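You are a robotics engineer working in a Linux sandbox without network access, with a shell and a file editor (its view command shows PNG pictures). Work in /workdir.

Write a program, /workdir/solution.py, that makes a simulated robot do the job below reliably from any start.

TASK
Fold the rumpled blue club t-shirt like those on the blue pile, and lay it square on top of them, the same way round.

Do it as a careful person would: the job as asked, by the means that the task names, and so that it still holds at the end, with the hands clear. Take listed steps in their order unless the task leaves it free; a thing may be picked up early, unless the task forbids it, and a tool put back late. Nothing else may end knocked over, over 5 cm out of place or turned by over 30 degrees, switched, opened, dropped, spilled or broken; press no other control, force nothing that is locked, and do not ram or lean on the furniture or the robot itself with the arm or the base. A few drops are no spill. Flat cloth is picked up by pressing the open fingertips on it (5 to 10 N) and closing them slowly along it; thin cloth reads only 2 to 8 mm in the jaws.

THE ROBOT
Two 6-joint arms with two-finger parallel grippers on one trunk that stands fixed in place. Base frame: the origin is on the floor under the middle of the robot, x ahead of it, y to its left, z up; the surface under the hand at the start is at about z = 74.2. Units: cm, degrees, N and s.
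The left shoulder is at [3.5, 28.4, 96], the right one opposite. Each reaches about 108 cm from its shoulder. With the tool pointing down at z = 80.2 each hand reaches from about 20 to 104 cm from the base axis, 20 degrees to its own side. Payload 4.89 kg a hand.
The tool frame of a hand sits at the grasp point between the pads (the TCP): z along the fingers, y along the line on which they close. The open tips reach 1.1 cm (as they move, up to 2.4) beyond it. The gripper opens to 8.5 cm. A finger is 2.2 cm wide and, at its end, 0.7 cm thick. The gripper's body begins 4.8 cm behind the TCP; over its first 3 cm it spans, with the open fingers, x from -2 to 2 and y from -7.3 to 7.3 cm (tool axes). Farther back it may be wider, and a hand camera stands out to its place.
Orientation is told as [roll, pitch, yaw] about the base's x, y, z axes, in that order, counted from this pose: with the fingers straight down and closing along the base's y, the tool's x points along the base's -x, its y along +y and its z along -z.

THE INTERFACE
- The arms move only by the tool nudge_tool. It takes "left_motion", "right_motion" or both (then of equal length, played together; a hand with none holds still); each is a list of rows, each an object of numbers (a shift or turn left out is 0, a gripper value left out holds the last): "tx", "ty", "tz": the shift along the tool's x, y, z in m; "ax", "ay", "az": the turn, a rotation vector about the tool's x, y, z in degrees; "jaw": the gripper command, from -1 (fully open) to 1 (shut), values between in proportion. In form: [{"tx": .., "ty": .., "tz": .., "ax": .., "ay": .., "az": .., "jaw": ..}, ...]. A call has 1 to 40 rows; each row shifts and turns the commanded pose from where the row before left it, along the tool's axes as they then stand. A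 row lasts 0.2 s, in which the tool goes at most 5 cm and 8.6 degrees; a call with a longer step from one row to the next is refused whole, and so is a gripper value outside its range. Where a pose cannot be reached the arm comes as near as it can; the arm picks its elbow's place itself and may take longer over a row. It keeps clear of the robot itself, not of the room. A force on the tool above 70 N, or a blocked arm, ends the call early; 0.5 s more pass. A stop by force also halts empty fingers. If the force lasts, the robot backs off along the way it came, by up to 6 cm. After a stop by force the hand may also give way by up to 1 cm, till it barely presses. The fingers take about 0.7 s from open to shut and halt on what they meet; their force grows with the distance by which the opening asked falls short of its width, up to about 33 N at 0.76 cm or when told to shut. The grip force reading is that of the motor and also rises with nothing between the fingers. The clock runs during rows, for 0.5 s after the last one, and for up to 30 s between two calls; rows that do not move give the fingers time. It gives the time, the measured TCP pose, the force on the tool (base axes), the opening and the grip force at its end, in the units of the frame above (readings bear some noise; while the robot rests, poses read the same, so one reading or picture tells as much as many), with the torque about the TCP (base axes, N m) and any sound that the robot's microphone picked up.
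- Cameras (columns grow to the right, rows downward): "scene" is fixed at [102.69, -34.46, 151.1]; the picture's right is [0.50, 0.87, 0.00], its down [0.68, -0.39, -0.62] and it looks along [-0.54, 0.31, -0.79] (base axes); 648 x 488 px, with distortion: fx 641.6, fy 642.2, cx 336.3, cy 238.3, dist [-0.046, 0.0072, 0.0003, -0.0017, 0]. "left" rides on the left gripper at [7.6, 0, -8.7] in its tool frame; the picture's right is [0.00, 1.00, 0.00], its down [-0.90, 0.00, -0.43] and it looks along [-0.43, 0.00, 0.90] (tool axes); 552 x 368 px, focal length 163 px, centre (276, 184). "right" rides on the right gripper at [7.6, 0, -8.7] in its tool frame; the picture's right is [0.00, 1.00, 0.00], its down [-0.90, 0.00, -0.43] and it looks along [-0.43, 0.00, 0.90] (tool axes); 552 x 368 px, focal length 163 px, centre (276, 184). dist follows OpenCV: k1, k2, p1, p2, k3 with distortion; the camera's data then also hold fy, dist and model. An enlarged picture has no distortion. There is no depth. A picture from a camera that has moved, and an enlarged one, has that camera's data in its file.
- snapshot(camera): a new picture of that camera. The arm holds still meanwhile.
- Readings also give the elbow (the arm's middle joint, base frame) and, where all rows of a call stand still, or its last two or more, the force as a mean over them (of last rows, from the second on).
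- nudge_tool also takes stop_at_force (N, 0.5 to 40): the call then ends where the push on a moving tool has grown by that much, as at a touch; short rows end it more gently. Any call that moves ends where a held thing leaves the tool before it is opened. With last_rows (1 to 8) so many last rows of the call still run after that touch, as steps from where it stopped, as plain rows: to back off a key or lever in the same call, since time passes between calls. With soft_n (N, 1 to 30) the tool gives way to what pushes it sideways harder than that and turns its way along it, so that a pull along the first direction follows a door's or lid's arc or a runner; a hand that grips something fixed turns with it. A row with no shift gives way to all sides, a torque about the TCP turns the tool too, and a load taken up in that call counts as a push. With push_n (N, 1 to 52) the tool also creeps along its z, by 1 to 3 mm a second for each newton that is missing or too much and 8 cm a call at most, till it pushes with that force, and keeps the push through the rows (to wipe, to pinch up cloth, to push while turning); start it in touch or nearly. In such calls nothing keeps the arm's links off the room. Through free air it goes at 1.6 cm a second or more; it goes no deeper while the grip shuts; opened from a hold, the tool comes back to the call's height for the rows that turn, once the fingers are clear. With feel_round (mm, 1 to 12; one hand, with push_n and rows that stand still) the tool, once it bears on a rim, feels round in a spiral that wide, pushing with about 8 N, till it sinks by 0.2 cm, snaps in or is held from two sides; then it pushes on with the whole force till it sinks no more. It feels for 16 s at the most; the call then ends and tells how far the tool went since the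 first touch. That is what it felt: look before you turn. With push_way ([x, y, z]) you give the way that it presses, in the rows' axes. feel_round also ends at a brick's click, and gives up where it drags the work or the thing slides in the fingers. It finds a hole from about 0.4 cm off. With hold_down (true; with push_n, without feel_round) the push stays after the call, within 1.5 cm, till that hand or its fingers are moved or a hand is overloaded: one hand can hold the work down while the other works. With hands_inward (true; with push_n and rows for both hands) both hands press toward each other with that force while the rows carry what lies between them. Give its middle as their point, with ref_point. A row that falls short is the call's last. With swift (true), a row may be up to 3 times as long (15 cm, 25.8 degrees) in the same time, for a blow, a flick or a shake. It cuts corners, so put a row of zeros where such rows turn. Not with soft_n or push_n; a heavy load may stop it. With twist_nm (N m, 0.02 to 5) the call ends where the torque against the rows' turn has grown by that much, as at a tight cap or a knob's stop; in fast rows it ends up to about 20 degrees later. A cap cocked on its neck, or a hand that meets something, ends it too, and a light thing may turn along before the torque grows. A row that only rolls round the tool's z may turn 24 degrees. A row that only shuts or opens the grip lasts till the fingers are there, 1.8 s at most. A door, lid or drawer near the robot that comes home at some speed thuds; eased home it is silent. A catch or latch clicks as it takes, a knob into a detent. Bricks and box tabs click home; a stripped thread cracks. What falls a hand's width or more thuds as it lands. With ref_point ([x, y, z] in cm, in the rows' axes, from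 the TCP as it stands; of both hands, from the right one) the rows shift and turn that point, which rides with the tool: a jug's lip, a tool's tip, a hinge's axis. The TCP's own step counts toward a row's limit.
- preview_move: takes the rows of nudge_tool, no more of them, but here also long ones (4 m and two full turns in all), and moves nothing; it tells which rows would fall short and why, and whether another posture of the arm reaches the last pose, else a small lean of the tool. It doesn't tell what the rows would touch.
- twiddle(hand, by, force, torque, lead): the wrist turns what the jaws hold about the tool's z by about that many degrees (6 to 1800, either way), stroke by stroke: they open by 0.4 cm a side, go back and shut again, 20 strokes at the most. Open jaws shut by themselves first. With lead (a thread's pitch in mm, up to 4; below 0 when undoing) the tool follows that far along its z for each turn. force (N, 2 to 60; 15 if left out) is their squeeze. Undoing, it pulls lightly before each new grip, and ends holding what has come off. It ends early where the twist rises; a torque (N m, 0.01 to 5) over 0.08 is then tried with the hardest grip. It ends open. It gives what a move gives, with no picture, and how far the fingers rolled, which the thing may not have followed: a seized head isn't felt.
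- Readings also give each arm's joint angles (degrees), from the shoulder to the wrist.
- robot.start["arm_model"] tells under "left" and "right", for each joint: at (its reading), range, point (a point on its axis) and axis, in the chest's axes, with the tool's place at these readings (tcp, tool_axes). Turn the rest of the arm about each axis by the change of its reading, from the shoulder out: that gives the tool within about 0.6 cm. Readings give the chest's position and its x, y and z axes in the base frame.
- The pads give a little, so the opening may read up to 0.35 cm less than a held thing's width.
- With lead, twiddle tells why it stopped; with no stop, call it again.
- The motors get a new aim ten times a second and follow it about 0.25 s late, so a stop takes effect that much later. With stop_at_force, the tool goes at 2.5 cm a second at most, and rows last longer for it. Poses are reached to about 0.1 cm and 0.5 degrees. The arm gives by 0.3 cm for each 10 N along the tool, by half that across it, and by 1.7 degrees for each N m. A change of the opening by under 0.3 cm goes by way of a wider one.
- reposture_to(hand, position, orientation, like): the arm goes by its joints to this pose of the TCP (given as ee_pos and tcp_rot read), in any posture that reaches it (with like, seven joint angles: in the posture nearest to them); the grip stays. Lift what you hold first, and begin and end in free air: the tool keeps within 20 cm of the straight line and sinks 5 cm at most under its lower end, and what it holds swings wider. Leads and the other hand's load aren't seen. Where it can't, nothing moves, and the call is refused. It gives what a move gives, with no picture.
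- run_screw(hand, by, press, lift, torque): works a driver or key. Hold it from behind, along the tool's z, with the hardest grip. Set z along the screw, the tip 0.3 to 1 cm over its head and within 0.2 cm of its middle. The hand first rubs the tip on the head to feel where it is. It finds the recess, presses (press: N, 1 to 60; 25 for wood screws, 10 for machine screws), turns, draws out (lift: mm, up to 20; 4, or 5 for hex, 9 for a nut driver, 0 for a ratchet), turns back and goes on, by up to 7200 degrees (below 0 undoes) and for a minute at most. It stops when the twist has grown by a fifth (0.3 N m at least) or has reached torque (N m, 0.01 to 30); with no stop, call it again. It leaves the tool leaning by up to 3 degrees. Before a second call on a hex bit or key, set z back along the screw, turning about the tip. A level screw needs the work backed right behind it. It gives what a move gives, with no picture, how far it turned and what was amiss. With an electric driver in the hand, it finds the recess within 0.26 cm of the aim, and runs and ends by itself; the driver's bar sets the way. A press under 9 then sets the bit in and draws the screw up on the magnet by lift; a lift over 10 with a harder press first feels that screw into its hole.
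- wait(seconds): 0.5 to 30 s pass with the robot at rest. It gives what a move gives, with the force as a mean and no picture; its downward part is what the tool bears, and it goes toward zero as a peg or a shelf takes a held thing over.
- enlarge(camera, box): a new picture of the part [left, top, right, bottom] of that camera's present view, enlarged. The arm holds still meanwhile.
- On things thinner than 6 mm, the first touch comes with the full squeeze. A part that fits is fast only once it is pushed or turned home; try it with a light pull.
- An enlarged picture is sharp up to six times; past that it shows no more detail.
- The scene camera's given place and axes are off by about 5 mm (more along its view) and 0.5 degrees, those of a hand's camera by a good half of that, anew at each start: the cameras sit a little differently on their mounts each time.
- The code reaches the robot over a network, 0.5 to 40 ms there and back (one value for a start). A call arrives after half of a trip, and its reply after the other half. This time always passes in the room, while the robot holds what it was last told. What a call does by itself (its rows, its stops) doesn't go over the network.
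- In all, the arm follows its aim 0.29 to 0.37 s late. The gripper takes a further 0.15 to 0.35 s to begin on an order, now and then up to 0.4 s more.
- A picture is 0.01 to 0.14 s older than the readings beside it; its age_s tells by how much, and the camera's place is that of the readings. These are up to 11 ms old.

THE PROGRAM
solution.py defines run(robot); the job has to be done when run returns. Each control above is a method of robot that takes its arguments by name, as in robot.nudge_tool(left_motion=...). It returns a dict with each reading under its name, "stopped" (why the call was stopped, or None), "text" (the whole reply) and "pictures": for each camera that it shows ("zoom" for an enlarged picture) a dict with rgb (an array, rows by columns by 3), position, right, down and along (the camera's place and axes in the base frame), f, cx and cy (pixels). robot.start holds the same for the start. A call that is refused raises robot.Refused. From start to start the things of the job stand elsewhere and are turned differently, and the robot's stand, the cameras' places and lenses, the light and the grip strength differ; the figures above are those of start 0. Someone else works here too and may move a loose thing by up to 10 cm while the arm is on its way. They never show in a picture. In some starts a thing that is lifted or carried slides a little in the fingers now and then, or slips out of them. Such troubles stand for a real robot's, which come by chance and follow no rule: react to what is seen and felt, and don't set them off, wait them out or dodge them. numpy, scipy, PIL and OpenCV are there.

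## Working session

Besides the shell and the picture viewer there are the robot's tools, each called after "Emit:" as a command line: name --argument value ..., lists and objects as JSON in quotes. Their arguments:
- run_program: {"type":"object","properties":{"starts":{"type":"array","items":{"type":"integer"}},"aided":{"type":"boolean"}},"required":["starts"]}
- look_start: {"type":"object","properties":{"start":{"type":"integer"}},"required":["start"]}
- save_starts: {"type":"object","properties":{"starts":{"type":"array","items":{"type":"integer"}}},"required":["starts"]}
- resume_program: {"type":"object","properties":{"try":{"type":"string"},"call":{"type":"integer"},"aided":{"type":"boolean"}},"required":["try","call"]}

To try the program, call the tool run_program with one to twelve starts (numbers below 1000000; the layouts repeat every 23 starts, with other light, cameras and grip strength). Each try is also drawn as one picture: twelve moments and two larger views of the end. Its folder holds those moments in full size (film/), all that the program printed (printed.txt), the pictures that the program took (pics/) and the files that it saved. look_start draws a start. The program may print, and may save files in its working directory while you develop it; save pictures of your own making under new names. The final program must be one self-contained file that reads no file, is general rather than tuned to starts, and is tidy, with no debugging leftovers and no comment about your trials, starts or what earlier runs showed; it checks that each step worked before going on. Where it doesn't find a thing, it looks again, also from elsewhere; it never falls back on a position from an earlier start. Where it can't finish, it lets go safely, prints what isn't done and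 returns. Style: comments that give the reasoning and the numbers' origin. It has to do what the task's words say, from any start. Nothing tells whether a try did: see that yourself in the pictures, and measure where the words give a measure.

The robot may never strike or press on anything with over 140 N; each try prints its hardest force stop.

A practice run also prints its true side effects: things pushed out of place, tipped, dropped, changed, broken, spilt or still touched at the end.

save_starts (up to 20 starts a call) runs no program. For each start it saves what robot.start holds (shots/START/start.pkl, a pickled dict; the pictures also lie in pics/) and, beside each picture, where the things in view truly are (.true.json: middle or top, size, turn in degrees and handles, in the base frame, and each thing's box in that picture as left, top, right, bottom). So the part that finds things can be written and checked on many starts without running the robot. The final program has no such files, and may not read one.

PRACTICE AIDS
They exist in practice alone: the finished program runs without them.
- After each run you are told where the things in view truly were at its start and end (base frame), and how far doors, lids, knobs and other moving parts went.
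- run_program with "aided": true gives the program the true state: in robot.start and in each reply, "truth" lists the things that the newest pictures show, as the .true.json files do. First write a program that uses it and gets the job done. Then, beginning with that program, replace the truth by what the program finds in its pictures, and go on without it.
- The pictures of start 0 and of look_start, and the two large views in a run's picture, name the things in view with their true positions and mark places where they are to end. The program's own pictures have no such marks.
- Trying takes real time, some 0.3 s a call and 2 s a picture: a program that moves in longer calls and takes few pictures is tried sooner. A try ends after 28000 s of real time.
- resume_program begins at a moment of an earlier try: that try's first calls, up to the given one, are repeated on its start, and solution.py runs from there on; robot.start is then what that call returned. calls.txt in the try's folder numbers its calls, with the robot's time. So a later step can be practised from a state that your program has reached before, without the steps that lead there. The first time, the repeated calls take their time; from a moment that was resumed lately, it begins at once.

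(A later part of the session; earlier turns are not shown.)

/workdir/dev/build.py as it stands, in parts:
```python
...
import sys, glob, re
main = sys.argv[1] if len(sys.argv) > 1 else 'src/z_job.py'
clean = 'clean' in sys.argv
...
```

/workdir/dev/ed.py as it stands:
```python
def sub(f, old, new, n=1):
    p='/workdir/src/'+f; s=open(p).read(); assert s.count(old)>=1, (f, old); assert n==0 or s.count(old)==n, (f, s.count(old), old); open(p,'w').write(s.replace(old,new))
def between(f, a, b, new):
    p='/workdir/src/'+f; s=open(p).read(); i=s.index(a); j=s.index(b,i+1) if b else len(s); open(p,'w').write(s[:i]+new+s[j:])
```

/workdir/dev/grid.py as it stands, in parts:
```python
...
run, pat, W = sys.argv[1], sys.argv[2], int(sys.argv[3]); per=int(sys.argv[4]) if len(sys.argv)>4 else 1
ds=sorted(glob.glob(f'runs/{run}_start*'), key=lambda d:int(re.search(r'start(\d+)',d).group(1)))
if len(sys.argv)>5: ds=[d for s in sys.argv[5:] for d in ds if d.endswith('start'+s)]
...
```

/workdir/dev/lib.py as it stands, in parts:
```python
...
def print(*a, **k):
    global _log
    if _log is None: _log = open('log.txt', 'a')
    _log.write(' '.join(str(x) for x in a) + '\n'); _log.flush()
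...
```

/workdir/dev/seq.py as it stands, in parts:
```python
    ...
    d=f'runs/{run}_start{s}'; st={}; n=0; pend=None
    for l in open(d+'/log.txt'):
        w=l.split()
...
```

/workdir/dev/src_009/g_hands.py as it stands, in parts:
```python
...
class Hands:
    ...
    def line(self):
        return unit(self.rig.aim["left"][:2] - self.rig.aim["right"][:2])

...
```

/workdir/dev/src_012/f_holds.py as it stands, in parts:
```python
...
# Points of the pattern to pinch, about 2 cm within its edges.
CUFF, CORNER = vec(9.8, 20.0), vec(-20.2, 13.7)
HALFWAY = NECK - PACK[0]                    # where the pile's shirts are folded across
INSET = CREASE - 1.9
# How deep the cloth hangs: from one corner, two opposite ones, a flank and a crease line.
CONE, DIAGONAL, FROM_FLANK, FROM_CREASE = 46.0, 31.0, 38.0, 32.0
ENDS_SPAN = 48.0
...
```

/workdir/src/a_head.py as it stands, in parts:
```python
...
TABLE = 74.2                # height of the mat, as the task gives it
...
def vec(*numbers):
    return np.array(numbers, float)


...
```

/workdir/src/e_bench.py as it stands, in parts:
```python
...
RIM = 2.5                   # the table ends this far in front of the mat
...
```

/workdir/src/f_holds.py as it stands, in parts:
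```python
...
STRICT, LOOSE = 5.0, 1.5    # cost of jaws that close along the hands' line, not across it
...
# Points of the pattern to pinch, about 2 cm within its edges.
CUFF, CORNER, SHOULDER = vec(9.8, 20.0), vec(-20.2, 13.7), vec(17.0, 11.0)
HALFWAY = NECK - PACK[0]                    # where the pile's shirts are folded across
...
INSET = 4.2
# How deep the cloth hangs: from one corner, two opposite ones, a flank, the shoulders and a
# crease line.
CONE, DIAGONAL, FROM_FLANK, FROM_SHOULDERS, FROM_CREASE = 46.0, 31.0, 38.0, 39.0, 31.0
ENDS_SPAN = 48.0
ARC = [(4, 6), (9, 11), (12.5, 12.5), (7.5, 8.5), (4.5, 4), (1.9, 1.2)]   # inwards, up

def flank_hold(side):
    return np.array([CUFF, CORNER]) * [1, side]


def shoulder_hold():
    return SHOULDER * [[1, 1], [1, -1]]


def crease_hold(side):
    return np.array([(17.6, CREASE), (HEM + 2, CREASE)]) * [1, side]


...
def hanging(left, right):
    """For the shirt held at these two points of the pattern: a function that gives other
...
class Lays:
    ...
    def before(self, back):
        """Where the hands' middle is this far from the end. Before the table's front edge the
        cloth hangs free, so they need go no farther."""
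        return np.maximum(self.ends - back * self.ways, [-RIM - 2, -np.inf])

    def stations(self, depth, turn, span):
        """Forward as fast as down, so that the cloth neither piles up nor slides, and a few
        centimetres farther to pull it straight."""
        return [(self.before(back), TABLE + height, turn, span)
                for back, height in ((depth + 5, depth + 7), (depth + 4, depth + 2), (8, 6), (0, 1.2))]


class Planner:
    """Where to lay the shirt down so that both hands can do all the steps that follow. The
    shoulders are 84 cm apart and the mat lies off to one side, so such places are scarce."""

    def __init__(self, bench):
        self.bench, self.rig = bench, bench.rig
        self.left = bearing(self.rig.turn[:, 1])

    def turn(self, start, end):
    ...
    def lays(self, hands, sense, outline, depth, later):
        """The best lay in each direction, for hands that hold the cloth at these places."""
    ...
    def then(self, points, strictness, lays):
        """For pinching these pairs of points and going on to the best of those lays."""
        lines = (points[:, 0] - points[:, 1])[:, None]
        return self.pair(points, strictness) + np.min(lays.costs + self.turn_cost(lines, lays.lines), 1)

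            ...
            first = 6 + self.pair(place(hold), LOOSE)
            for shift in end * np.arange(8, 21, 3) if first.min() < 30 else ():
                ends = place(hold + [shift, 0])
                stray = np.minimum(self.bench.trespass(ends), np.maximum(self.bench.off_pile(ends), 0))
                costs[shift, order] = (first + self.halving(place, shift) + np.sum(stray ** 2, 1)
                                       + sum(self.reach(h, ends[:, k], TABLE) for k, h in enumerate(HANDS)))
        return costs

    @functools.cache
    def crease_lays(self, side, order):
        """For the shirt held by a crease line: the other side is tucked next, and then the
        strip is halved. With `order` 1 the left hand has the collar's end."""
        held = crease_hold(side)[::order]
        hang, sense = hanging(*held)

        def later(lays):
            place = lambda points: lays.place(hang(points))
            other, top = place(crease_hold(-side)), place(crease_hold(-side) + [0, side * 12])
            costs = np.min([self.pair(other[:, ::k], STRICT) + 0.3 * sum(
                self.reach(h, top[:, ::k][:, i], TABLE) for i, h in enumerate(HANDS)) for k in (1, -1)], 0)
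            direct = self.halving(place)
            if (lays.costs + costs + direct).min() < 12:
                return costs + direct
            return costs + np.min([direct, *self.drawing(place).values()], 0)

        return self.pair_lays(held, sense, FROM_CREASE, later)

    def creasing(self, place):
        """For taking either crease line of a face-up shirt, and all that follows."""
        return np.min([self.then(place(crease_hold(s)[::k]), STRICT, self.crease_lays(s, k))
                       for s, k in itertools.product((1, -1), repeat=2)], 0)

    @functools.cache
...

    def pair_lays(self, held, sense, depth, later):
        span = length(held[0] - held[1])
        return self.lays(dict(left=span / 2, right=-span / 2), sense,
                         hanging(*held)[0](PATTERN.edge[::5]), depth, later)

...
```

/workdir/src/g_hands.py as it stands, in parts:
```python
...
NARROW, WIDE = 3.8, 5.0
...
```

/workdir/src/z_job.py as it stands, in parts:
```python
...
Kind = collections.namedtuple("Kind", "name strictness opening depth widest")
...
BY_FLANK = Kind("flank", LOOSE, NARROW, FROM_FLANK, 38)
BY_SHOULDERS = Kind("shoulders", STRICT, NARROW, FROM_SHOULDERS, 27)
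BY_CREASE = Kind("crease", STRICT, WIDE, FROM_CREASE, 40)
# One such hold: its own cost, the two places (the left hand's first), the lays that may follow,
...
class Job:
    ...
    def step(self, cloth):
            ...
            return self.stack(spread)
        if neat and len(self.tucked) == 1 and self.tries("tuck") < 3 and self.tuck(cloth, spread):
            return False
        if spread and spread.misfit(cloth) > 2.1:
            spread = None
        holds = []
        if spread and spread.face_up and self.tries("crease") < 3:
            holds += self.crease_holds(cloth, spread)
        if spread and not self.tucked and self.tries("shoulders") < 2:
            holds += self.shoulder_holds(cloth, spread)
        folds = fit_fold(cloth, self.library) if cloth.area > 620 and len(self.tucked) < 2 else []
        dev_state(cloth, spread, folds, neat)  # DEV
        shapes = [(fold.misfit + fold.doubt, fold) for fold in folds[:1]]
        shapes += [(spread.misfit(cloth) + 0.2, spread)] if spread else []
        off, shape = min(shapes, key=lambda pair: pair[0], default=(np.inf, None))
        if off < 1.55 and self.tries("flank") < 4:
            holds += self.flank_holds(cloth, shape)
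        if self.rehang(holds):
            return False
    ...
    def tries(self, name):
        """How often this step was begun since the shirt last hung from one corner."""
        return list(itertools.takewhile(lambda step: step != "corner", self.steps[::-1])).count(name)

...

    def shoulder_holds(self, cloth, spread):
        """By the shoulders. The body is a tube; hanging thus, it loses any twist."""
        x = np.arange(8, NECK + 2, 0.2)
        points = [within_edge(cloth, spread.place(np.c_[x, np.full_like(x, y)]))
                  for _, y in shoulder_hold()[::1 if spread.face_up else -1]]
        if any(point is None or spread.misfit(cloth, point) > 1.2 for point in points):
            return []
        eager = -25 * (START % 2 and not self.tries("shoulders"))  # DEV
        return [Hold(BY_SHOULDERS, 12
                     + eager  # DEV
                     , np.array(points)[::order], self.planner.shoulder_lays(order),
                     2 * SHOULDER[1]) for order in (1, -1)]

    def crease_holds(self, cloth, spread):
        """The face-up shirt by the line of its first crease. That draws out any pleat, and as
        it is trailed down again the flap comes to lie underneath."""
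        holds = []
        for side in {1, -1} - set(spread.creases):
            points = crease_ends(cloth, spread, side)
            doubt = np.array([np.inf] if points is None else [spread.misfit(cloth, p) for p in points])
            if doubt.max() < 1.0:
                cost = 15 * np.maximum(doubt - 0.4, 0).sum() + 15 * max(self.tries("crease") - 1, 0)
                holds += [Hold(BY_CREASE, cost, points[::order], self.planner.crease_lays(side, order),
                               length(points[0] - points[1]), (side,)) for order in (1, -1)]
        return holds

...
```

View /workdir/dev/m.png

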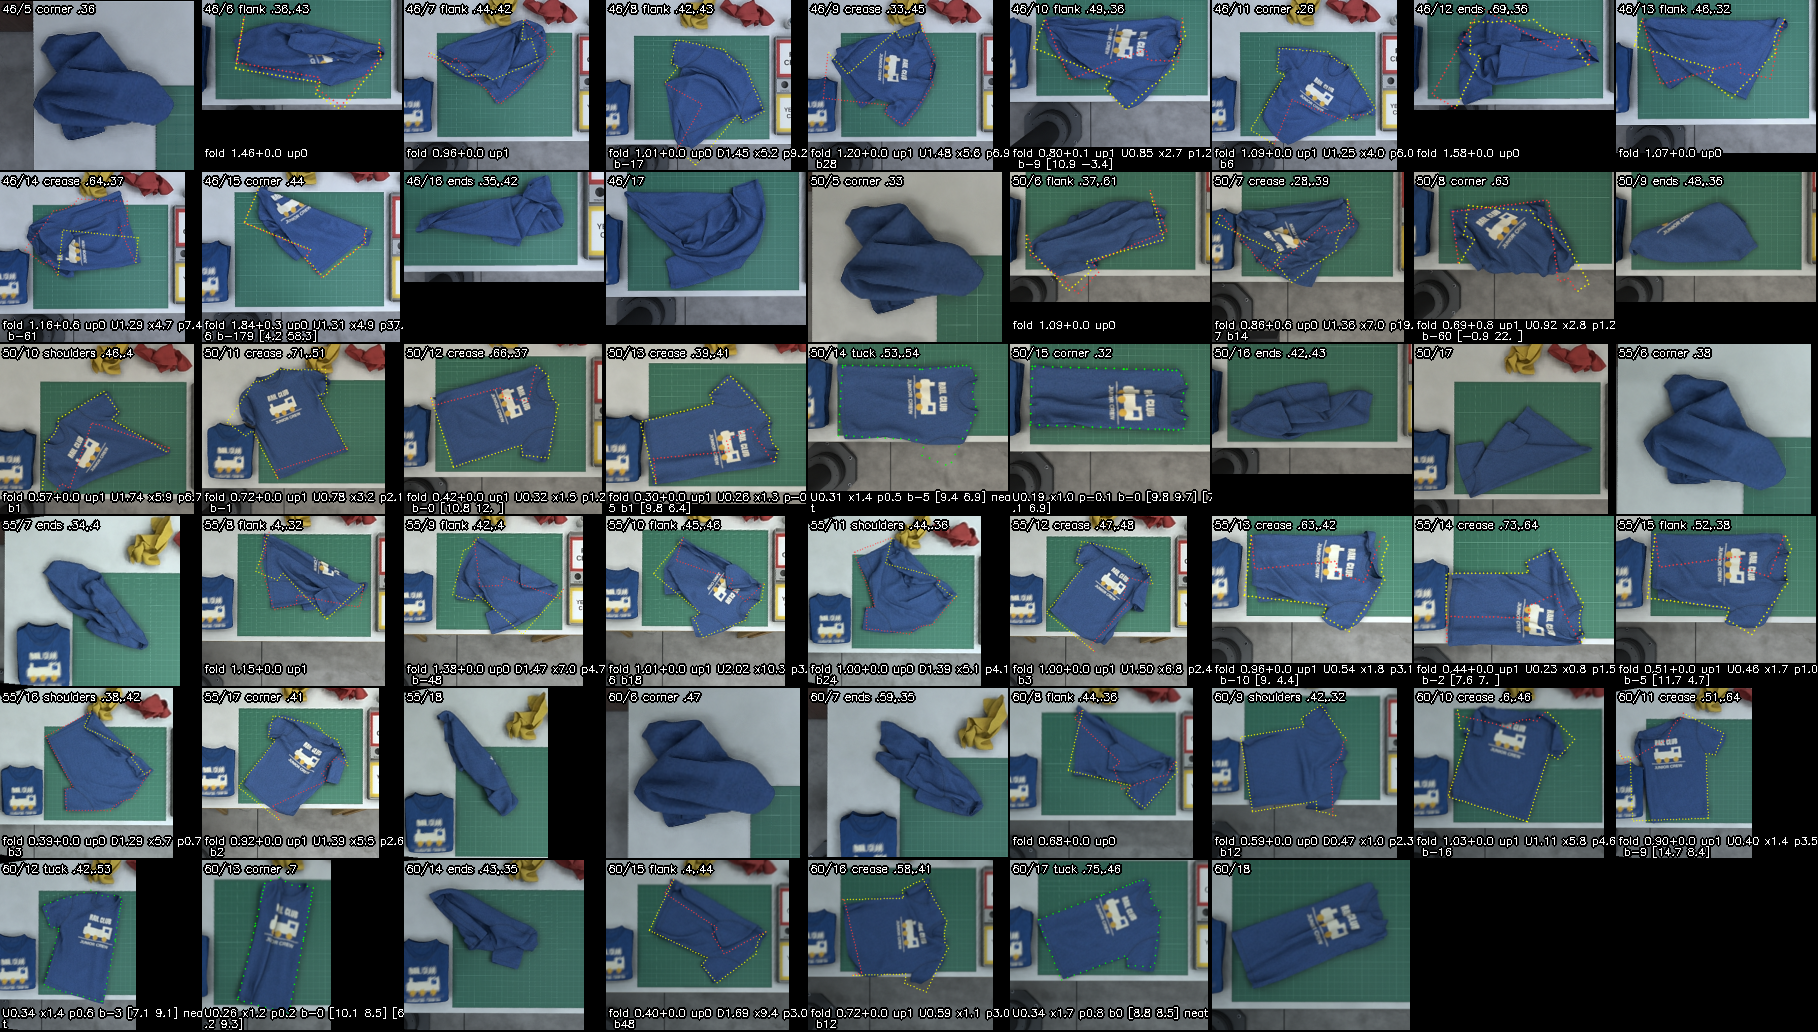

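```bash
cd /workdir && ls runs | sed 's/_start.*//' | sort | uniq -c; cat > dev/stat.py <<'E'
# stat.py stepname RUN... : state before and after each step of that name
import sys, glob, re
name=sys.argv[1]; out=[]
for run in sys.argv[2:]:
  for d in sorted(glob.glob(f'runs/{run}_start*')):
    st={}; n=0; pend=None; prev=''
    ev=[]
    for l in open(d+'/log.txt'):
        w=l.split()
        if l.startswith('STATE'): n=int(w[1]); st[n]=' '.join(w[2:]).replace('[ ','[').replace('  ',' '); ev.append(('S',n))
        if l.startswith('STEP'): ev.append(('P',w[1],n))
        if 'push_n' in l: ev.append(('W',','.join(x[2:] for x in w if x.startswith('w0'))))
    prev='-'
    for i,e in enumerate(ev):
        if e[0]=='P':
            if e[1]==name:
                nx=[x[1] for x in ev[i:] if x[0]=='S' and x[1]!=e[2]]
                ws=[x[1] for x in ev[i:i+2] if x[0]=='W']
                out.append((st.get(e[2],''),f"{d[5:].replace('_start','/')}:{e[2]:<2} {prev[:6]:6} {st.get(e[2],''):70} {ws[0] if ws else '':8} -> {st[nx[0]] if nx else ''}"))
            prev=e[1]
key=lambda s: sum(map(float,(re.search(r'fold ([\d.]+)\+([\d.]+)',s) or [0,9,0] and re.match('(9)(0)','90')).groups()))
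for s,t in sorted(out,key=lambda o:key(o[0])) if name=='flank' else out: print(t)
E
python3 dev/stat.py flank 012 016 | cut -c1-190
```

```text
      1 002
      1 004
      4 005
     12 006
     12 007
     12 008
     12 009
      2 010
      1 011
     12 012
      1 013
      1 014
      1 015
     12 016
      1 017
     23 fake
012/9:13 crease A1022 P99 fold 0.31+0.0 up1 m0.31 x1.4 p0.5 b1 [11.6 4.2]              .36,.25  -> A1296 P0 fold 0.79+0.0 up0
012/3:10 flank  A991 P10 fold 0.33+0.0 up1                                             .39,.39  -> A1240 P88 m0.56 x2.7 p4.1 b-9
016/60:15 ends   A1023 P0 fold 0.40+0.0 up0 D1.69 x9.4 p3.0 b48                         .4,.44   -> A1275 P112 fold 0.72+0.0 up1 U0.59 x1.1 p3.0 b12
016/51:8  ends   A903 P0 fold 0.47+0.0 up0                                              .57,.4   -> A1320 P112 fold 0.42+0.0 up1 U0.36 x1.4 p1.6 b-7
012/14:13 ends   A948 P111 fold 0.49+0.0 up1 m1.65 x9.0 p14.6 b26                       .22,.26  -> A1263 P0 fold 0.65+0.0 up0
016/55:15 crease A1026 P99 fold 0.51+0.0 up1 U0.46 x1.7 p1.0 b-5 [11.7 4.7]             .52,.38  -> A1314 P0 fold 0.39+0.0 up0 D1.29 x5.7 p0.7 b3
016/58:7  ends   A929 P0 fold 0.53+0.0 up0                                              .43,.35  -> A1316 P114 fold 0.61+0.0 up1 U0.43 x1.3 p1.7 b-8
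012/19:8  ends   A868 P0 fold 0.55+0.0 up0                                              .33,.36  -> A1382 P109 m0.50 x1.9 p2.0 b-10
012/13:9  flank  A1379 P0 fold 0.57+0.0 up0                                             .39,.36  -> A1373 P98 m0.27 x1.0 p1.8 b-6
016/48:12 ends   A1034 P0 fold 0.57+0.0 up0 D1.59 x5.7 p4.3 b1                          .41,.31  -> A1264 P97 fold 0.72+0.0 up1 U0.76 x2.7 p4.1 b-4
012/14:10 flank  A1155 P94 fold 0.58+0.0 up1 m0.82 x3.0 p6.5 b11                        .38,.38  -> A888 P103 fold 1.53+0.0 up1 m0.92 x4.2 p14.0 b49
012/7:11 ends   A1013 P0 fold 0.60+0.0 up0                                             .36,.39  -> A1263 P107 m0.98 x3.1 p3.2 b-5
012/14:14 flank  A1263 P0 fold 0.65+0.0 up0                                             .33,.38  -> A1262 P0 fold 0.73+0.0 up0
012/1:8  ends   A928 P0 fold 0.68+0.0 up0                                              .3,.44   -> A1331 P96 m0.73 x3.4 p2.2 b-10
016/60:8  ends   A919 P0 fold 0.68+0.0 up0                                              .44,.36  -> A1272 P0 fold 0.59+0.0 up0 D0.47 x1.0 p2.3 b12
012/0:13 crease A1025 P103 fold 0.59+0.1 up1 m0.47 x1.5 p1.0 b0 [12.5 4.3]             .39,.39  -> A1276 P110 fold 0.99+0.0 up1 m1.25 x3.2 p0.6 b-20
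016/47:7  ends   A884 P0 fold 0.69+0.0 up0                                              .48,.48  -> A1285 P91 fold 0.74+0.0 up1 U0.58 x2.0 p2.8 b-10
012/14:8  ends   A1086 P28 fold 0.72+0.0 up0                                            .31,.24  -> A1180 P0 fold 1.27+0.0 up0
012/14:15 flank  A1262 P0 fold 0.73+0.0 up0                                             .42,.38  -> A1282 P97 m0.41 x1.7 p3.7 b-6
012/5:13 crease A1045 P94 fold 0.64+0.1 up1 m0.39 x1.4 p1.7 b-3 [11.5 5.3]             .23,.17  -> A1286 P0 fold 1.12+0.0 up0
012/10:8  flank  A1349 P0 fold 0.75+0.0 up0                                             .36,.49  -> A1339 P99 m0.57 x2.3 p2.1 b-4
012/4:14 ends   A860 P16 fold 0.75+0.0 up1                                             .25,.43  -> A1080 P78 m0.49 x1.1 p4.5 b9
012/0:10 crease A1071 P108 fold 0.78+0.0 up1 m0.77 x3.5 p0.1 b1 [8.8 8.5]              .14,.34  -> A1418 P110 m0.49 x2.1 p0.6 b-6
012/9:14 flank  A1296 P0 fold 0.79+0.0 up0                                             .22,.39  -> A1150 P92 fold 0.89+0.0 up1 m0.80 x2.0 p3.8 b12
016/49:10 flank  A1195 P101 fold 0.80+0.0 up1 U1.12 x2.8 p5.7 b2                        .47,.48  -> A1159 P87 fold 0.75+0.0 up1 U0.94 x2.2 p5.5 b12
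012/3:9  flank  A1239 P0 fold 0.81+0.0 up0                                             .38,.4   -> A991 P10 fold 0.33+0.0 up1
016/49:9  flank  A1004 P101 fold 0.89+0.0 up1 U1.71 x4.4 p-0.5 b10                      .38,.42  -> A1195 P101 fold 0.80+0.0 up1 U1.12 x2.8 p5.7 b2
016/46:10 crease A847 P84 fold 0.80+0.1 up1 U0.85 x2.7 p1.2 b-9 [10.9 -3.4]             .49,.36  -> A1144 P91 fold 1.09+0.0 up1 U1.25 x4.0 p6.0 b6
012/0:7  ends   A751 P0 fold 0.91+0.0 up0                                              .37,.35  -> A1150 P0 fold 0.94+0.0 up0
012/2:7  ends   A840 P0 fold 0.91+0.0 up1                                              .4,.36   -> A1270 P0 fold 0.59+0.0 up0
012/0:8  flank  A1150 P0 fold 0.94+0.0 up0                                             .46,.33  -> A1282 P88 m0.60 x2.3 p3.9 b-8
016/46:7  flank  A928 P0 fold 0.96+0.0 up1                                              .44,.42  -> A1143 P0 fold 1.01+0.0 up0 D1.45 x5.2 p9.2 b-17
012/2:10 ends   A841 P0 fold 0.98+0.0 up0                                              .23,.36  -> A1072 P52 m1.35 x5.2 p9.7 b-20
016/46:8  flank  A1143 P0 fold 1.01+0.0 up0 D1.45 x5.2 p9.2 b-17                        .42,.43  -> A1107 P93 fold 1.20+0.0 up1 U1.48 x5.6 p6.9 b28
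016/55:10 flank  A1068 P80 fold 1.01+0.0 up1 U2.02 x10.3 p3.6 b18                       .45,.46  -> A1220 P0 fold 1.00+0.0 up0 D1.39 x5.1 p4.1 b24
016/48:6  corner A628 P0 fold 1.06+0.0 up0                                              .37,.76  -> A1146 P106 fold 0.62+0.0 up1 U1.70 x10.8 p3.0 b6
012/13:16 ends   A839 P0 fold 1.07+0.0 up0                                              .24,.32  -> 
016/46:13 ends   A816 P0 fold 1.07+0.0 up0                                              .46,.32  -> A1059 P64 fold 1.16+0.6 up0 U1.29 x4.7 p7.4 b-61
012/5:9  ends   A1110 P45 fold 0.98+0.1 up1 m2.03 x7.9 p0.0 b-12                       .45,.37  -> A1167 P68 m1.26 x2.4 p4.6 b-17
016/50:6  corner A667 P0 fold 1.09+0.0 up0                                              .37,.61  -> A903 P70 fold 0.86+0.6 up0 U1.36 x7.0 p19.7 b14
012/5:14 flank  A1286 P0 fold 1.12+0.0 up0                                             .23,.36  -> A1056 P97 fold 0.70+0.0 up1 m0.47 x2.3 p8.1 b-9
016/55:8  ends   A813 P17 fold 1.15+0.0 up1                                             .4,.32   -> A1040 P0 fold 1.38+0.0 up0 D1.47 x7.0 p4.7 b-48
016/59:7  ends   A844 P0 fold 1.16+0.0 up0                                              .11,.41  -> A843 P0 fold 1.17+0.0 up0
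016/99:7  ends   A871 P33 fold 1.06+0.1 up1                                             .51,.38  -> 
016/59:8  flank  A843 P0 fold 1.17+0.0 up0                                              .36,.4   -> A1354 P97 fold 0.61+0.0 up1 U0.51 x2.0 p3.3 b-4
012/13:8  ends   A773 P25 fold 1.12+0.1 up0                                             .41,.29  -> A1379 P0 fold 0.57+0.0 up0
012/14:9  flank  A1180 P0 fold 1.27+0.0 up0                                             .35,.4   -> A1155 P94 fold 0.58+0.0 up1 m0.82 x3.0 p6.5 b11
012/9:9  flank  A1269 P0 fold 1.27+0.0 up0                                             .28,.33  -> A1095 P90 m1.14 x2.3 p4.2 b14
012/10:7  ends   A762 P11 fold 1.35+0.0 up0                                             .41,.33  -> A1349 P0 fold 0.75+0.0 up0
016/49:8  ends   A819 P0 fold 1.35+0.0 up1                                              .34,.5   -> A1004 P101 fold 0.89+0.0 up1 U1.71 x4.4 p-0.5 b10
016/55:9  flank  A1040 P0 fold 1.38+0.0 up0 D1.47 x7.0 p4.7 b-48                        .42,.4   -> A1068 P80 fold 1.01+0.0 up1 U2.02 x10.3 p3.6 b18
016/51:13 ends   A732 P0 fold 1.43+0.0 up1                                              .47,.44  -> A1193 P112 fold 1.00+0.0 up1 U1.17 x4.2 p2.7 b9
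016/46:6  corner A653 P15 fold 1.46+0.0 up0                                             .36,.43  -> A928 P0 fold 0.96+0.0 up1
012/9:8  ends   A788 P57 fold 1.18+0.3 up1 m2.65 x17.3 p-0.3 b31                       .33,.28  -> A1269 P0 fold 1.27+0.0 up0
012/4:7  ends   A670 P0 fold 1.52+0.0 up0                                              .34,.36  -> A956 P51 fold 1.31+0.4 up0 m1.51 x8.5 p-5.9 b13
012/3:8  ends   A727 P10 fold 1.54+0.0 up0                                             .48,.27  -> A1239 P0 fold 0.81+0.0 up0
016/102:7  ends   A755 P23 fold 0.95+0.6 up1                                             .54,.43  -> A1402 P96 fold 0.48+0.0 up1 U0.47 x1.6 p2.1 b2
```

```bash
cd /workdir && cp -r src dev/src_016 && cat > /tmp/e1.py <<'E'
import sys; sys.path.insert(0,'/workdir/dev')
from ed import *
# 1 tuck arc
sub('f_holds.py', "ARC = [(4, 6), (9, 11), (12.5, 12.5), (7.5, 8.5), (4.5, 4), (1.9, 1.2)]   # inwards, up",
 "# The way of the hands that tuck the second side, as (inwards, up): high enough for the 13.7 cm\n# of flap to hang, and back to where they began, which pulls the cloth flat again.\nARC = [(4, 6), (9, 11), (12.5, 12.5), (7, 7.8), (3, 3.8), (-0.5, 1.2)]")
# 2 stations
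between('f_holds.py', "        return [(self.before(back), TABLE + height, turn, span)", "class Planner", '''        descent = [(depth + 5, depth + 7), (depth + 4, depth + 2), (8, 6), (0, 1.2)]
        if self.ways[0] > 0:        # the way bends where the hands pass the front edge
            back = (self.ends[0] + RIM + 2) / self.ways[0]
            if 10 < back < depth + 2:
                descent.insert(2, (back, back - 2))
        return [(self.before(back), TABLE + height, turn, span) for back, height in descent]


''')
# 3 no shoulders
sub('f_holds.py', "CUFF, CORNER, SHOULDER = vec(9.8, 20.0), vec(-20.2, 13.7), vec(17.0, 11.0)", "CUFF, CORNER = vec(9.8, 20.0), vec(-20.2, 13.7)")
sub('f_holds.py', """# How deep the cloth hangs: from one corner, two opposite ones, a flank, the shoulders and a
# crease line.
CONE, DIAGONAL, FROM_FLANK, FROM_SHOULDERS, FROM_CREASE = 46.0, 31.0, 38.0, 39.0, 31.0""", """# How deep the cloth hangs: from one corner, two opposite ones, a flank and a crease line.
CONE, DIAGONAL, FROM_FLANK, FROM_CREASE = 46.0, 31.0, 38.0, 31.0""")
between('f_holds.py', "def shoulder_hold():", "def crease_hold", "")
between('f_holds.py', "    @functools.cache\n    def shoulder_lays", "    def pair_lays", '''    @functools.cache
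    def flank_lays(self, side, order, face_up):
        """For the shirt held by a flank. Face up, a crease line is taken next; face down, a
        flank once more."""
        held = flank_hold(side)[::order]
        hang, sense = hanging(*held)

        def later(lays):
            place = lambda points: lays.place(hang(points))
            if face_up:
                return self.creasing(place)
            return np.min([10 + self.then(place(flank_hold(s)[::k]), LOOSE, self.flank_lays(s, k, True))
                           for s, k in itertools.product((1, -1), repeat=2)], 0)

        return self.pair_lays(held, sense if face_up else -sense, FROM_FLANK, later)

''')
sub('z_job.py', 'BY_SHOULDERS = Kind("shoulders", STRICT, NARROW, FROM_SHOULDERS, 27)\n', '')
between('z_job.py', "    def shoulder_holds", "    def crease_holds", "")
sub('z_job.py', '''        if spread and not self.tucked and self.tries("shoulders") < 2:
            holds += self.shoulder_holds(cloth, spread)
''', '')
E
python3 /tmp/e1.py && cat dev/t_plan.py dev/x_stack.py
```

```text
import sys; sys.path.insert(0,'/workdir/dev')
from off import *
import col, time, itertools
def bench(n):
    class R: start=pickle.load(open(f'/workdir/shots/{n}/start.pkl','rb'))
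    O,Rm,h=col.frame(n); rig=S.Rig(R); rig.set_frame(O,S.bearing(Rm[:,0]))
    b=S.Bench.__new__(S.Bench); b.rig=rig; b.far=S.vec(42.6,-55.7); b.mat=S.corners(S.vec(0,-55.7),S.vec(42.6,0)); b.pile=S.Pose2(0,[2.45,10.1])
    c=(np.array(h['centre'][:2])-O)@Rm; b.chart=S.Chart(S.vec(-35,-110),S.vec(92,62),1)
    heap=c+S.heading(np.arange(0,360,30))*[10,13]
    b.room=np.minimum(b.chart.outside(b.chart.fill(b.mat))-1.5,b.chart.outside(b.chart.fill(heap))-2)
    for a in rig.arms.values(): a.ground=b.ground
    return b
def show(n,L):
    k=np.argmin(L.costs); return f'{n} {L.costs[k]:.1f}@{L.ends[k].round().astype(int).tolist()}>{S.bearing(L.ways[k]):.0f}'
if __name__=='__main__':
  for n in map(int,sys.argv[1:]):
    P=S.Planner(bench(n)); t=time.time(); so=list(itertools.product((1,-1),repeat=2))
    print(n,'crease',' '.join(show(f'{s},{k}',P.crease_lays(s,k)) for s,k in so),f'{time.time()-t:.1f}s')
    print('  shoulders',' '.join(show(k,P.shoulder_lays(k)) for k in (1,-1)),f'{time.time()-t:.1f}s')
    print('  up',' '.join(show(f'{s},{k}',P.flank_lays(s,k,True)) for s,k in so),f'{time.time()-t:.1f}s')
    print('  down',' '.join(show(f'{s},{k}',P.flank_lays(s,k,False)) for s,k in so),f'{time.time()-t:.1f}s')
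    print('  ends',' '.join(show(s,P.ends_lays(s)) for s in (1,-1)),' '.join(show(h,P.cone_lays(h)) for h in S.HANDS),f'{time.time()-t:.1f}s',flush=True)
def setup(robot):
    import sys
    sys.path.insert(0, '/workdir/dev'); here = os.getcwd(); import col; os.chdir('/workdir'); O, Rm, h = col.frame(START % 23); os.chdir(here)
    rig = Rig(DevResume(robot)); hands = Hands(rig); rig.set_frame(O, bearing(Rm[:, 0]))
    bench = Bench.__new__(Bench); bench.rig = rig; bench.pile = Pose2(1.4, vec(13.1, 10.3) - turned(PACK_MIDDLE, 1.4)); bench.around = vec(-5, -70), vec(60, 32); bench.expected = vec(-4, -45), vec(50, 12)
    for a in rig.arms.values(): a.ground = bench.ground
    return rig, hands, bench


def shot(rig, centre, z, r=20):
    cam = rig.camera(rig.robot.start["pictures"]["scene"]) if "scene" in rig.robot.start["pictures"] else None
    cam = rig.camera(pickle.load(open(f"/workdir/shots/{START % 23}/start.pkl", "rb"))["pictures"]["scene"])
    c = project(cam, vec(*centre, z)); R = r * cam["f"] / length(vec(*centre, z) - cam["position"])
    box = np.clip([c[0] - R, c[1] - R, c[0] + R, c[1] + R], 0, [648, 488, 648, 488])
    rig.robot.enlarge(camera="scene", box=[int(k) for k in box])


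def run(robot):
    global PRESS
    import json
    X = json.load(open('/workdir/dev/x.json')); PRESS = X['press']
    rig, hands, bench = setup(robot); pile = bench.pile
    spread = Spread(vec(16.8, 20.5, -9.8, 0.2, 0.3, 0.2, 6.8, 11.1, 12.1, 7.5), (1, -1))
    x = HALFWAY; mid = (spread.crease(1, x) - spread.crease(-1, x)) / 2
    pts = spread.place([(x, mid + X['y']), (x, mid - X['y'])])
    turn = wrap(pile.angle - spread.angle); way = -heading(pile.angle); end = pile.place([x + X['end'], 0])
    goals = {h: (pile.place([x, s * X['y']]), turn) for h, s in zip(HANDS, (1, -1))}
    grips, cost = choose_grips(rig, dict(left=pts[0], right=pts[1]), unit(pts[0] - pts[1]), 20, goals)
    dev(grips, cost, pts, turn)
    hands.pinch(grips, X['open'])
    span = 2 * X['y'] + X['more']
    hands.carry([(hands.middle(), TABLE + 14, 0, span)], 3.5); shot(rig, hands.middle(), TABLE + 8)
    hands.carry([(hands.middle(), TABLE + 28, 0, span), (end - 24 * way, PILE_TOP + 25, turn, None)], 3.5); shot(rig, hands.middle(), PILE_TOP + 14)
    hands.carry([(end - b * way, PILE_TOP + z, 0, None) for b, z in X['path']], 3)
    hands.release(way)
    look(rig, *bounds(bench.pile_outline(0), 9), PILE_TOP + 1.0, 8)
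```

```bash
cd /workdir && python3 dev/stat.py crease 012 016 | cut -c1-200; python3 dev/stat.py tuck 012 016 | cut -c1-200
```

```text
012/0:9  flank  A1282 P88 m0.60 x2.3 p3.9 b-8                                          .24,.41  -> A1071 P108 fold 0.78+0.0 up1 m0.77 x3.5 p0.1 b1 [8.8 8.5]
012/0:11 flank  A1418 P110 m0.49 x2.1 p0.6 b-6                                         .27,.37  -> A1110 P113 m0.59 x2.2 p1.3 b-7 [6.4 11.7]
012/0:12 crease A1110 P113 m0.59 x2.2 p1.3 b-7 [6.4 11.7]                              .34,.37  -> A1025 P103 fold 0.59+0.1 up1 m0.47 x1.5 p1.0 b0 [12.5 4.3]
012/1:9  flank  A1331 P96 m0.73 x3.4 p2.2 b-10                                         .46,.32  -> A1110 P103 m0.29 x1.3 p0.8 b-1 [9.5 9.8] neat
012/10:9  flank  A1339 P99 m0.57 x2.3 p2.1 b-4                                          .37,.29  -> A1130 P103 m0.26 x1.2 p0.9 b0 [9. 9.7] neat
012/13:10 flank  A1373 P98 m0.27 x1.0 p1.8 b-6                                          .23,.42  -> A1159 P102 m0.62 x1.9 p2.5 b16 [9.6 13.5]
012/13:11 crease A1159 P102 m0.62 x1.9 p2.5 b16 [9.6 13.5]                              .41,.36  -> A978 P100 m0.45 x1.8 p1.7 b-4 [9.9 3.3]
012/13:12 crease A978 P100 m0.45 x1.8 p1.7 b-4 [9.9 3.3]                                .4,.34   -> A1060 P104 m0.68 x2.1 p1.0 b11 [9.1 7.6] neat
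012/14:16 flank  A1282 P97 m0.41 x1.7 p3.7 b-6                                          .42,.31  -> 
012/19:9  flank  A1382 P109 m0.50 x1.9 p2.0 b-10                                        .39,.34  -> A1170 P108 m0.30 x1.0 p0.1 b2 [11.3 9.1] neat
012/2:11 flank  A1072 P52 m1.35 x5.2 p9.7 b-20                                         .41,.22  -> A1134 P100 m0.31 x1.8 p2.5 b0 [11.7 9.4] neat
012/3:11 flank  A1240 P88 m0.56 x2.7 p4.1 b-9                                          .4,.36   -> A1140 P119 m0.32 x2.0 p0.3 b-2 [8.8 10. ] neat
012/4:15 flank  A1080 P78 m0.49 x1.1 p4.5 b9                                           .34,.39  -> 
012/5:10 flank  A1167 P68 m1.26 x2.4 p4.6 b-17                                         .26,.39  -> A992 P78 m0.45 x1.7 p2.4 b-7 [10.4 5. ]
012/5:11 crease A992 P78 m0.45 x1.7 p2.4 b-7 [10.4 5. ]                                .41,.23  -> A1127 P92 m0.42 x1.6 p1.4 b-0 [7.9 13.5]
012/5:12 crease A1127 P92 m0.42 x1.6 p1.4 b-0 [7.9 13.5]                               .28,.34  -> A1045 P94 fold 0.64+0.1 up1 m0.39 x1.4 p1.7 b-3 [11.5 5.3]
012/7:12 flank  A1263 P107 m0.98 x3.1 p3.2 b-5                                         .39,.37  -> A1175 P107 m0.28 x2.0 p1.1 b-2 [9.6 11.6] neat
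012/9:10 flank  A1095 P90 m1.14 x2.3 p4.2 b14                                          .41,.4   -> A937 P103 m0.31 x1.5 p0.7 b-2 [8.9 2. ]
012/9:11 crease A937 P103 m0.31 x1.5 p0.7 b-2 [8.9 2. ]                                .41,.31  -> A1168 P99 m0.38 x1.5 p0.8 b-15 [11. 14.1]
012/9:12 crease A1168 P99 m0.38 x1.5 p0.8 b-15 [11. 14.1]                              .4,.44   -> A1022 P99 fold 0.31+0.0 up1 m0.31 x1.4 p0.5 b1 [11.6 4.2]
016/102:8  flank  A1402 P96 fold 0.48+0.0 up1 U0.47 x1.6 p2.1 b2                         .32,.61  -> A1108 P103 U0.28 x1.4 p1.1 b-1 [9.6 8.8] neat
016/46:9  flank  A1107 P93 fold 1.20+0.0 up1 U1.48 x5.6 p6.9 b28                        .33,.45  -> A847 P84 fold 0.80+0.1 up1 U0.85 x2.7 p1.2 b-9 [10.9 -3.4]
016/46:14 flank  A1059 P64 fold 1.16+0.6 up0 U1.29 x4.7 p7.4 b-61                       .64,.37  -> A656 P41 fold 1.84+0.3 up0 U1.31 x4.9 p37.6 b-179 [4.2 58.3]
016/47:9  should A1286 P99 fold 0.85+0.0 up1 U0.86 x3.2 p2.8 b0                         .44,.69  -> A1114 P101 U0.28 x1.2 p1.1 b-0 [9.9 8.9] neat
016/48:7  flank  A1146 P106 fold 0.62+0.0 up1 U1.70 x10.8 p3.0 b6                       .39,.22  -> A1025 P96 fold 0.52+0.0 up1 U0.45 x2.1 p1.3 b-1 [12.8 1.8]
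016/48:8  crease A1025 P96 fold 0.52+0.0 up1 U0.45 x2.1 p1.3 b-1 [12.8 1.8]             .34,.36  -> A1043 P109 fold 0.43+0.0 up1 U0.42 x2.1 p0.3 b4 [9.6 6.6]
016/48:9  crease A1043 P109 fold 0.43+0.0 up1 U0.42 x2.1 p0.3 b4 [9.6 6.6]              .41,.33  -> A1038 P105 fold 0.36+0.0 up1 U0.33 x1.6 p0.7 b1 [11.2 3.7]
016/48:13 flank  A1264 P97 fold 0.72+0.0 up1 U0.76 x2.7 p4.1 b-4                        .31,.65  -> A1110 P104 U0.37 x2.2 p0.8 b-4 [10.2 8.5] neat
016/49:11 flank  A1159 P87 fold 0.75+0.0 up1 U0.94 x2.2 p5.5 b12                        .33,.38  -> A1077 P107 fold 0.63+0.0 up1 U0.37 x1.9 p1.9 b-3 [10.9 6.5]
016/49:12 crease A1077 P107 fold 0.63+0.0 up1 U0.37 x1.9 p1.9 b-3 [10.9 6.5]            .68,.36  -> A1141 P105 U0.29 x1.0 p0.3 b-7 [9.4 10. ] neat
016/50:7  flank  A903 P70 fold 0.86+0.6 up0 U1.36 x7.0 p19.7 b14                        .28,.39  -> A691 P88 fold 0.69+0.8 up1 U0.92 x2.8 p1.2 b-60 [-0.9 22. ]
016/50:11 should A1277 P101 fold 0.72+0.0 up1 U0.78 x3.2 p2.1 b-1                       .71,.51  -> A1204 P101 fold 0.42+0.0 up1 U0.32 x1.5 p1.2 b-0 [10.8 12. ]
016/50:12 crease A1204 P101 fold 0.42+0.0 up1 U0.32 x1.5 p1.2 b-0 [10.8 12. ]           .66,.37  -> A1086 P102 fold 0.30+0.0 up1 U0.26 x1.3 p-0.5 b1 [9.8 6.4]
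016/50:13 crease A1086 P102 fold 0.30+0.0 up1 U0.26 x1.3 p-0.5 b1 [9.8 6.4]             .39,.41  -> A1008 P103 U0.31 x1.4 p0.5 b-5 [9.4 6.9] neat
016/51:9  flank  A1320 P112 fold 0.42+0.0 up1 U0.36 x1.4 p1.6 b-7                       .71,.37  -> A1149 P109 U0.37 x2.1 p0.5 b-0 [10.8 8.3] neat
016/51:14 flank  A1193 P112 fold 1.00+0.0 up1 U1.17 x4.2 p2.7 b9                        .55,.57  -> A1006 P106 fold 0.32+0.0 up1 U0.29 x1.3 p0.4 b-3 [9.5 4. ]
016/51:15 crease A1006 P106 fold 0.32+0.0 up1 U0.29 x1.3 p0.4 b-3 [9.5 4. ]             .36,.34  -> A1182 P108 U0.32 x1.4 p0.6 b-1 [8.9 11.1] neat
016/55:12 should A1182 P102 fold 1.00+0.0 up1 U1.50 x6.8 p2.4 b3                        .47,.48  -> A952 P100 fold 0.96+0.0 up1 U0.54 x1.8 p3.1 b-10 [9. 4.4]
016/55:13 crease A952 P100 fold 0.96+0.0 up1 U0.54 x1.8 p3.1 b-10 [9. 4.4]              .63,.42  -> A1011 P87 fold 0.44+0.0 up1 U0.23 x0.8 p1.5 b-2 [7.6 7. ]
016/55:14 crease A1011 P87 fold 0.44+0.0 up1 U0.23 x0.8 p1.5 b-2 [7.6 7. ]              .73,.64  -> A1026 P99 fold 0.51+0.0 up1 U0.46 x1.7 p1.0 b-5 [11.7 4.7]
016/58:8  flank  A1316 P114 fold 0.61+0.0 up1 U0.43 x1.3 p1.7 b-8                       .71,.35  -> A1111 P124 U0.28 x1.2 p1.1 b-1 [8.9 9.1] neat
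016/59:10 should A1320 P101 fold 0.73+0.0 up1 U0.85 x4.6 p1.7 b-2                       .34,.61  -> A1100 P103 U0.38 x2.0 p1.4 b-1 [9.2 8.9] neat
016/60:10 should A1237 P115 fold 1.03+0.0 up1 U1.11 x5.8 p4.6 b-16                      .6,.46   -> A1102 P100 fold 0.90+0.0 up1 U0.40 x1.4 p3.5 b-9 [14.7 8.4]
016/60:11 crease A1102 P100 fold 0.90+0.0 up1 U0.40 x1.4 p3.5 b-9 [14.7 8.4]            .51,.64  -> A1080 P107 U0.34 x1.4 p0.6 b-3 [7.1 9.1] neat
016/60:16 flank  A1275 P112 fold 0.72+0.0 up1 U0.59 x1.1 p3.0 b12                       .58,.41  -> A1101 P122 U0.34 x1.7 p0.8 b0 [8.8 8.5] neat
012/1:10 crease A1110 P103 m0.29 x1.3 p0.8 b-1 [9.5 9.8] neat                          .2,.22   -> A787 P103 m0.14 x0.4 p0.8 b0 [9.2 11.2] [9.3 7.7] neat
012/10:10 crease A1130 P103 m0.26 x1.2 p0.9 b0 [9. 9.7] neat                            .22,.4   -> A781 P95 m0.10 x0.3 p0.8 b-0 [9.3 9.3] [8.3 9.4] neat
012/13:13 crease A1060 P104 m0.68 x2.1 p1.0 b11 [9.1 7.6] neat                          .3,.21   -> A767 P83 m0.38 x1.2 p1.0 b0 [6. 10.4] [11.9 7. ]
012/19:10 crease A1170 P108 m0.30 x1.0 p0.1 b2 [11.3 9.1] neat                          .51,.27  -> A852 P106 m0.20 x0.8 p0.0 b0 [10.4 9.4] [9.2 9.8] neat
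012/2:12 crease A1134 P100 m0.31 x1.8 p2.5 b0 [11.7 9.4] neat                          .21,.53  -> A803 P100 m0.29 x0.7 p0.7 b0 [8.8 8.3] [11.3 10.9] neat
012/3:12 crease A1140 P119 m0.32 x2.0 p0.3 b-2 [8.8 10. ] neat                         .25,.39  -> A821 P106 m0.15 x0.5 p0.4 b-0 [8.1 10.4] [10.4 8.8] neat
012/7:13 crease A1175 P107 m0.28 x2.0 p1.1 b-2 [9.6 11.6] neat                         .2,.34   -> A832 P106 m0.17 x0.6 p1.1 b-0 [8.5 10.3] [10. 10.] neat
016/102:9  crease A1108 P103 U0.28 x1.4 p1.1 b-1 [9.6 8.8] neat                          .37,.52  -> A767 P96 U0.18 x0.9 p1.0 b0 [7.6 11.2] [10. 7.] neat
016/47:10 crease A1114 P101 U0.28 x1.2 p1.1 b-0 [9.9 8.9] neat                          .36,.68  -> A801 P99 U0.21 x0.7 p0.8 b0 [9. 9.2] [10.1 9.3] neat
016/48:14 crease A1110 P104 U0.37 x2.2 p0.8 b-4 [10.2 8.5] neat                         .35,.63  -> A764 P87 U0.32 x1.7 p0.7 b-0 [8.6 9.2] [9. 8.4] neat
016/49:13 crease A1141 P105 U0.29 x1.0 p0.3 b-7 [9.4 10. ] neat                         .37,.42  -> A789 P91 U0.20 x0.9 p0.5 b-0 [9.6 8.7] [8.3 9.5] neat
016/50:14 crease A1008 P103 U0.31 x1.4 p0.5 b-5 [9.4 6.9] neat                          .53,.54  -> A739 P90 U0.19 x1.0 p-0.1 b-0 [9.8 9.7] [7.1 6.9]
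016/51:10 crease A1149 P109 U0.37 x2.1 p0.5 b-0 [10.8 8.3] neat                         .36,.4   -> A755 P82 U0.17 x0.5 p0.5 b-0 [7.9 10.3] [10.4 6.2]
016/51:16 crease A1182 P108 U0.32 x1.4 p0.6 b-1 [8.9 11.1] neat                         .41,.51  -> A804 P90 U0.17 x1.1 p0.3 b-0 [9.7 7.7] [8. 11.3] neat
016/58:9  crease A1111 P124 U0.28 x1.2 p1.1 b-1 [8.9 9.1] neat                          .35,.34  -> A794 P108 U0.16 x0.5 p0.9 b-0 [10.2 8.6] [8.4 9.8] neat
016/59:11 crease A1100 P103 U0.38 x2.0 p1.4 b-1 [9.2 8.9] neat                          .4,.54   -> A741 P88 U0.26 x1.0 p1.3 b0 [8.1 11.7] [8.6 6.2]
016/60:12 crease A1080 P107 U0.34 x1.4 p0.6 b-3 [7.1 9.1] neat                          .42,.53  -> A752 P99 U0.26 x1.2 p0.2 b-0 [10.1 8.5] [6.2 9.3]
016/60:17 crease A1101 P122 U0.34 x1.7 p0.8 b0 [8.8 8.5] neat                           .75,.46  -> 
```

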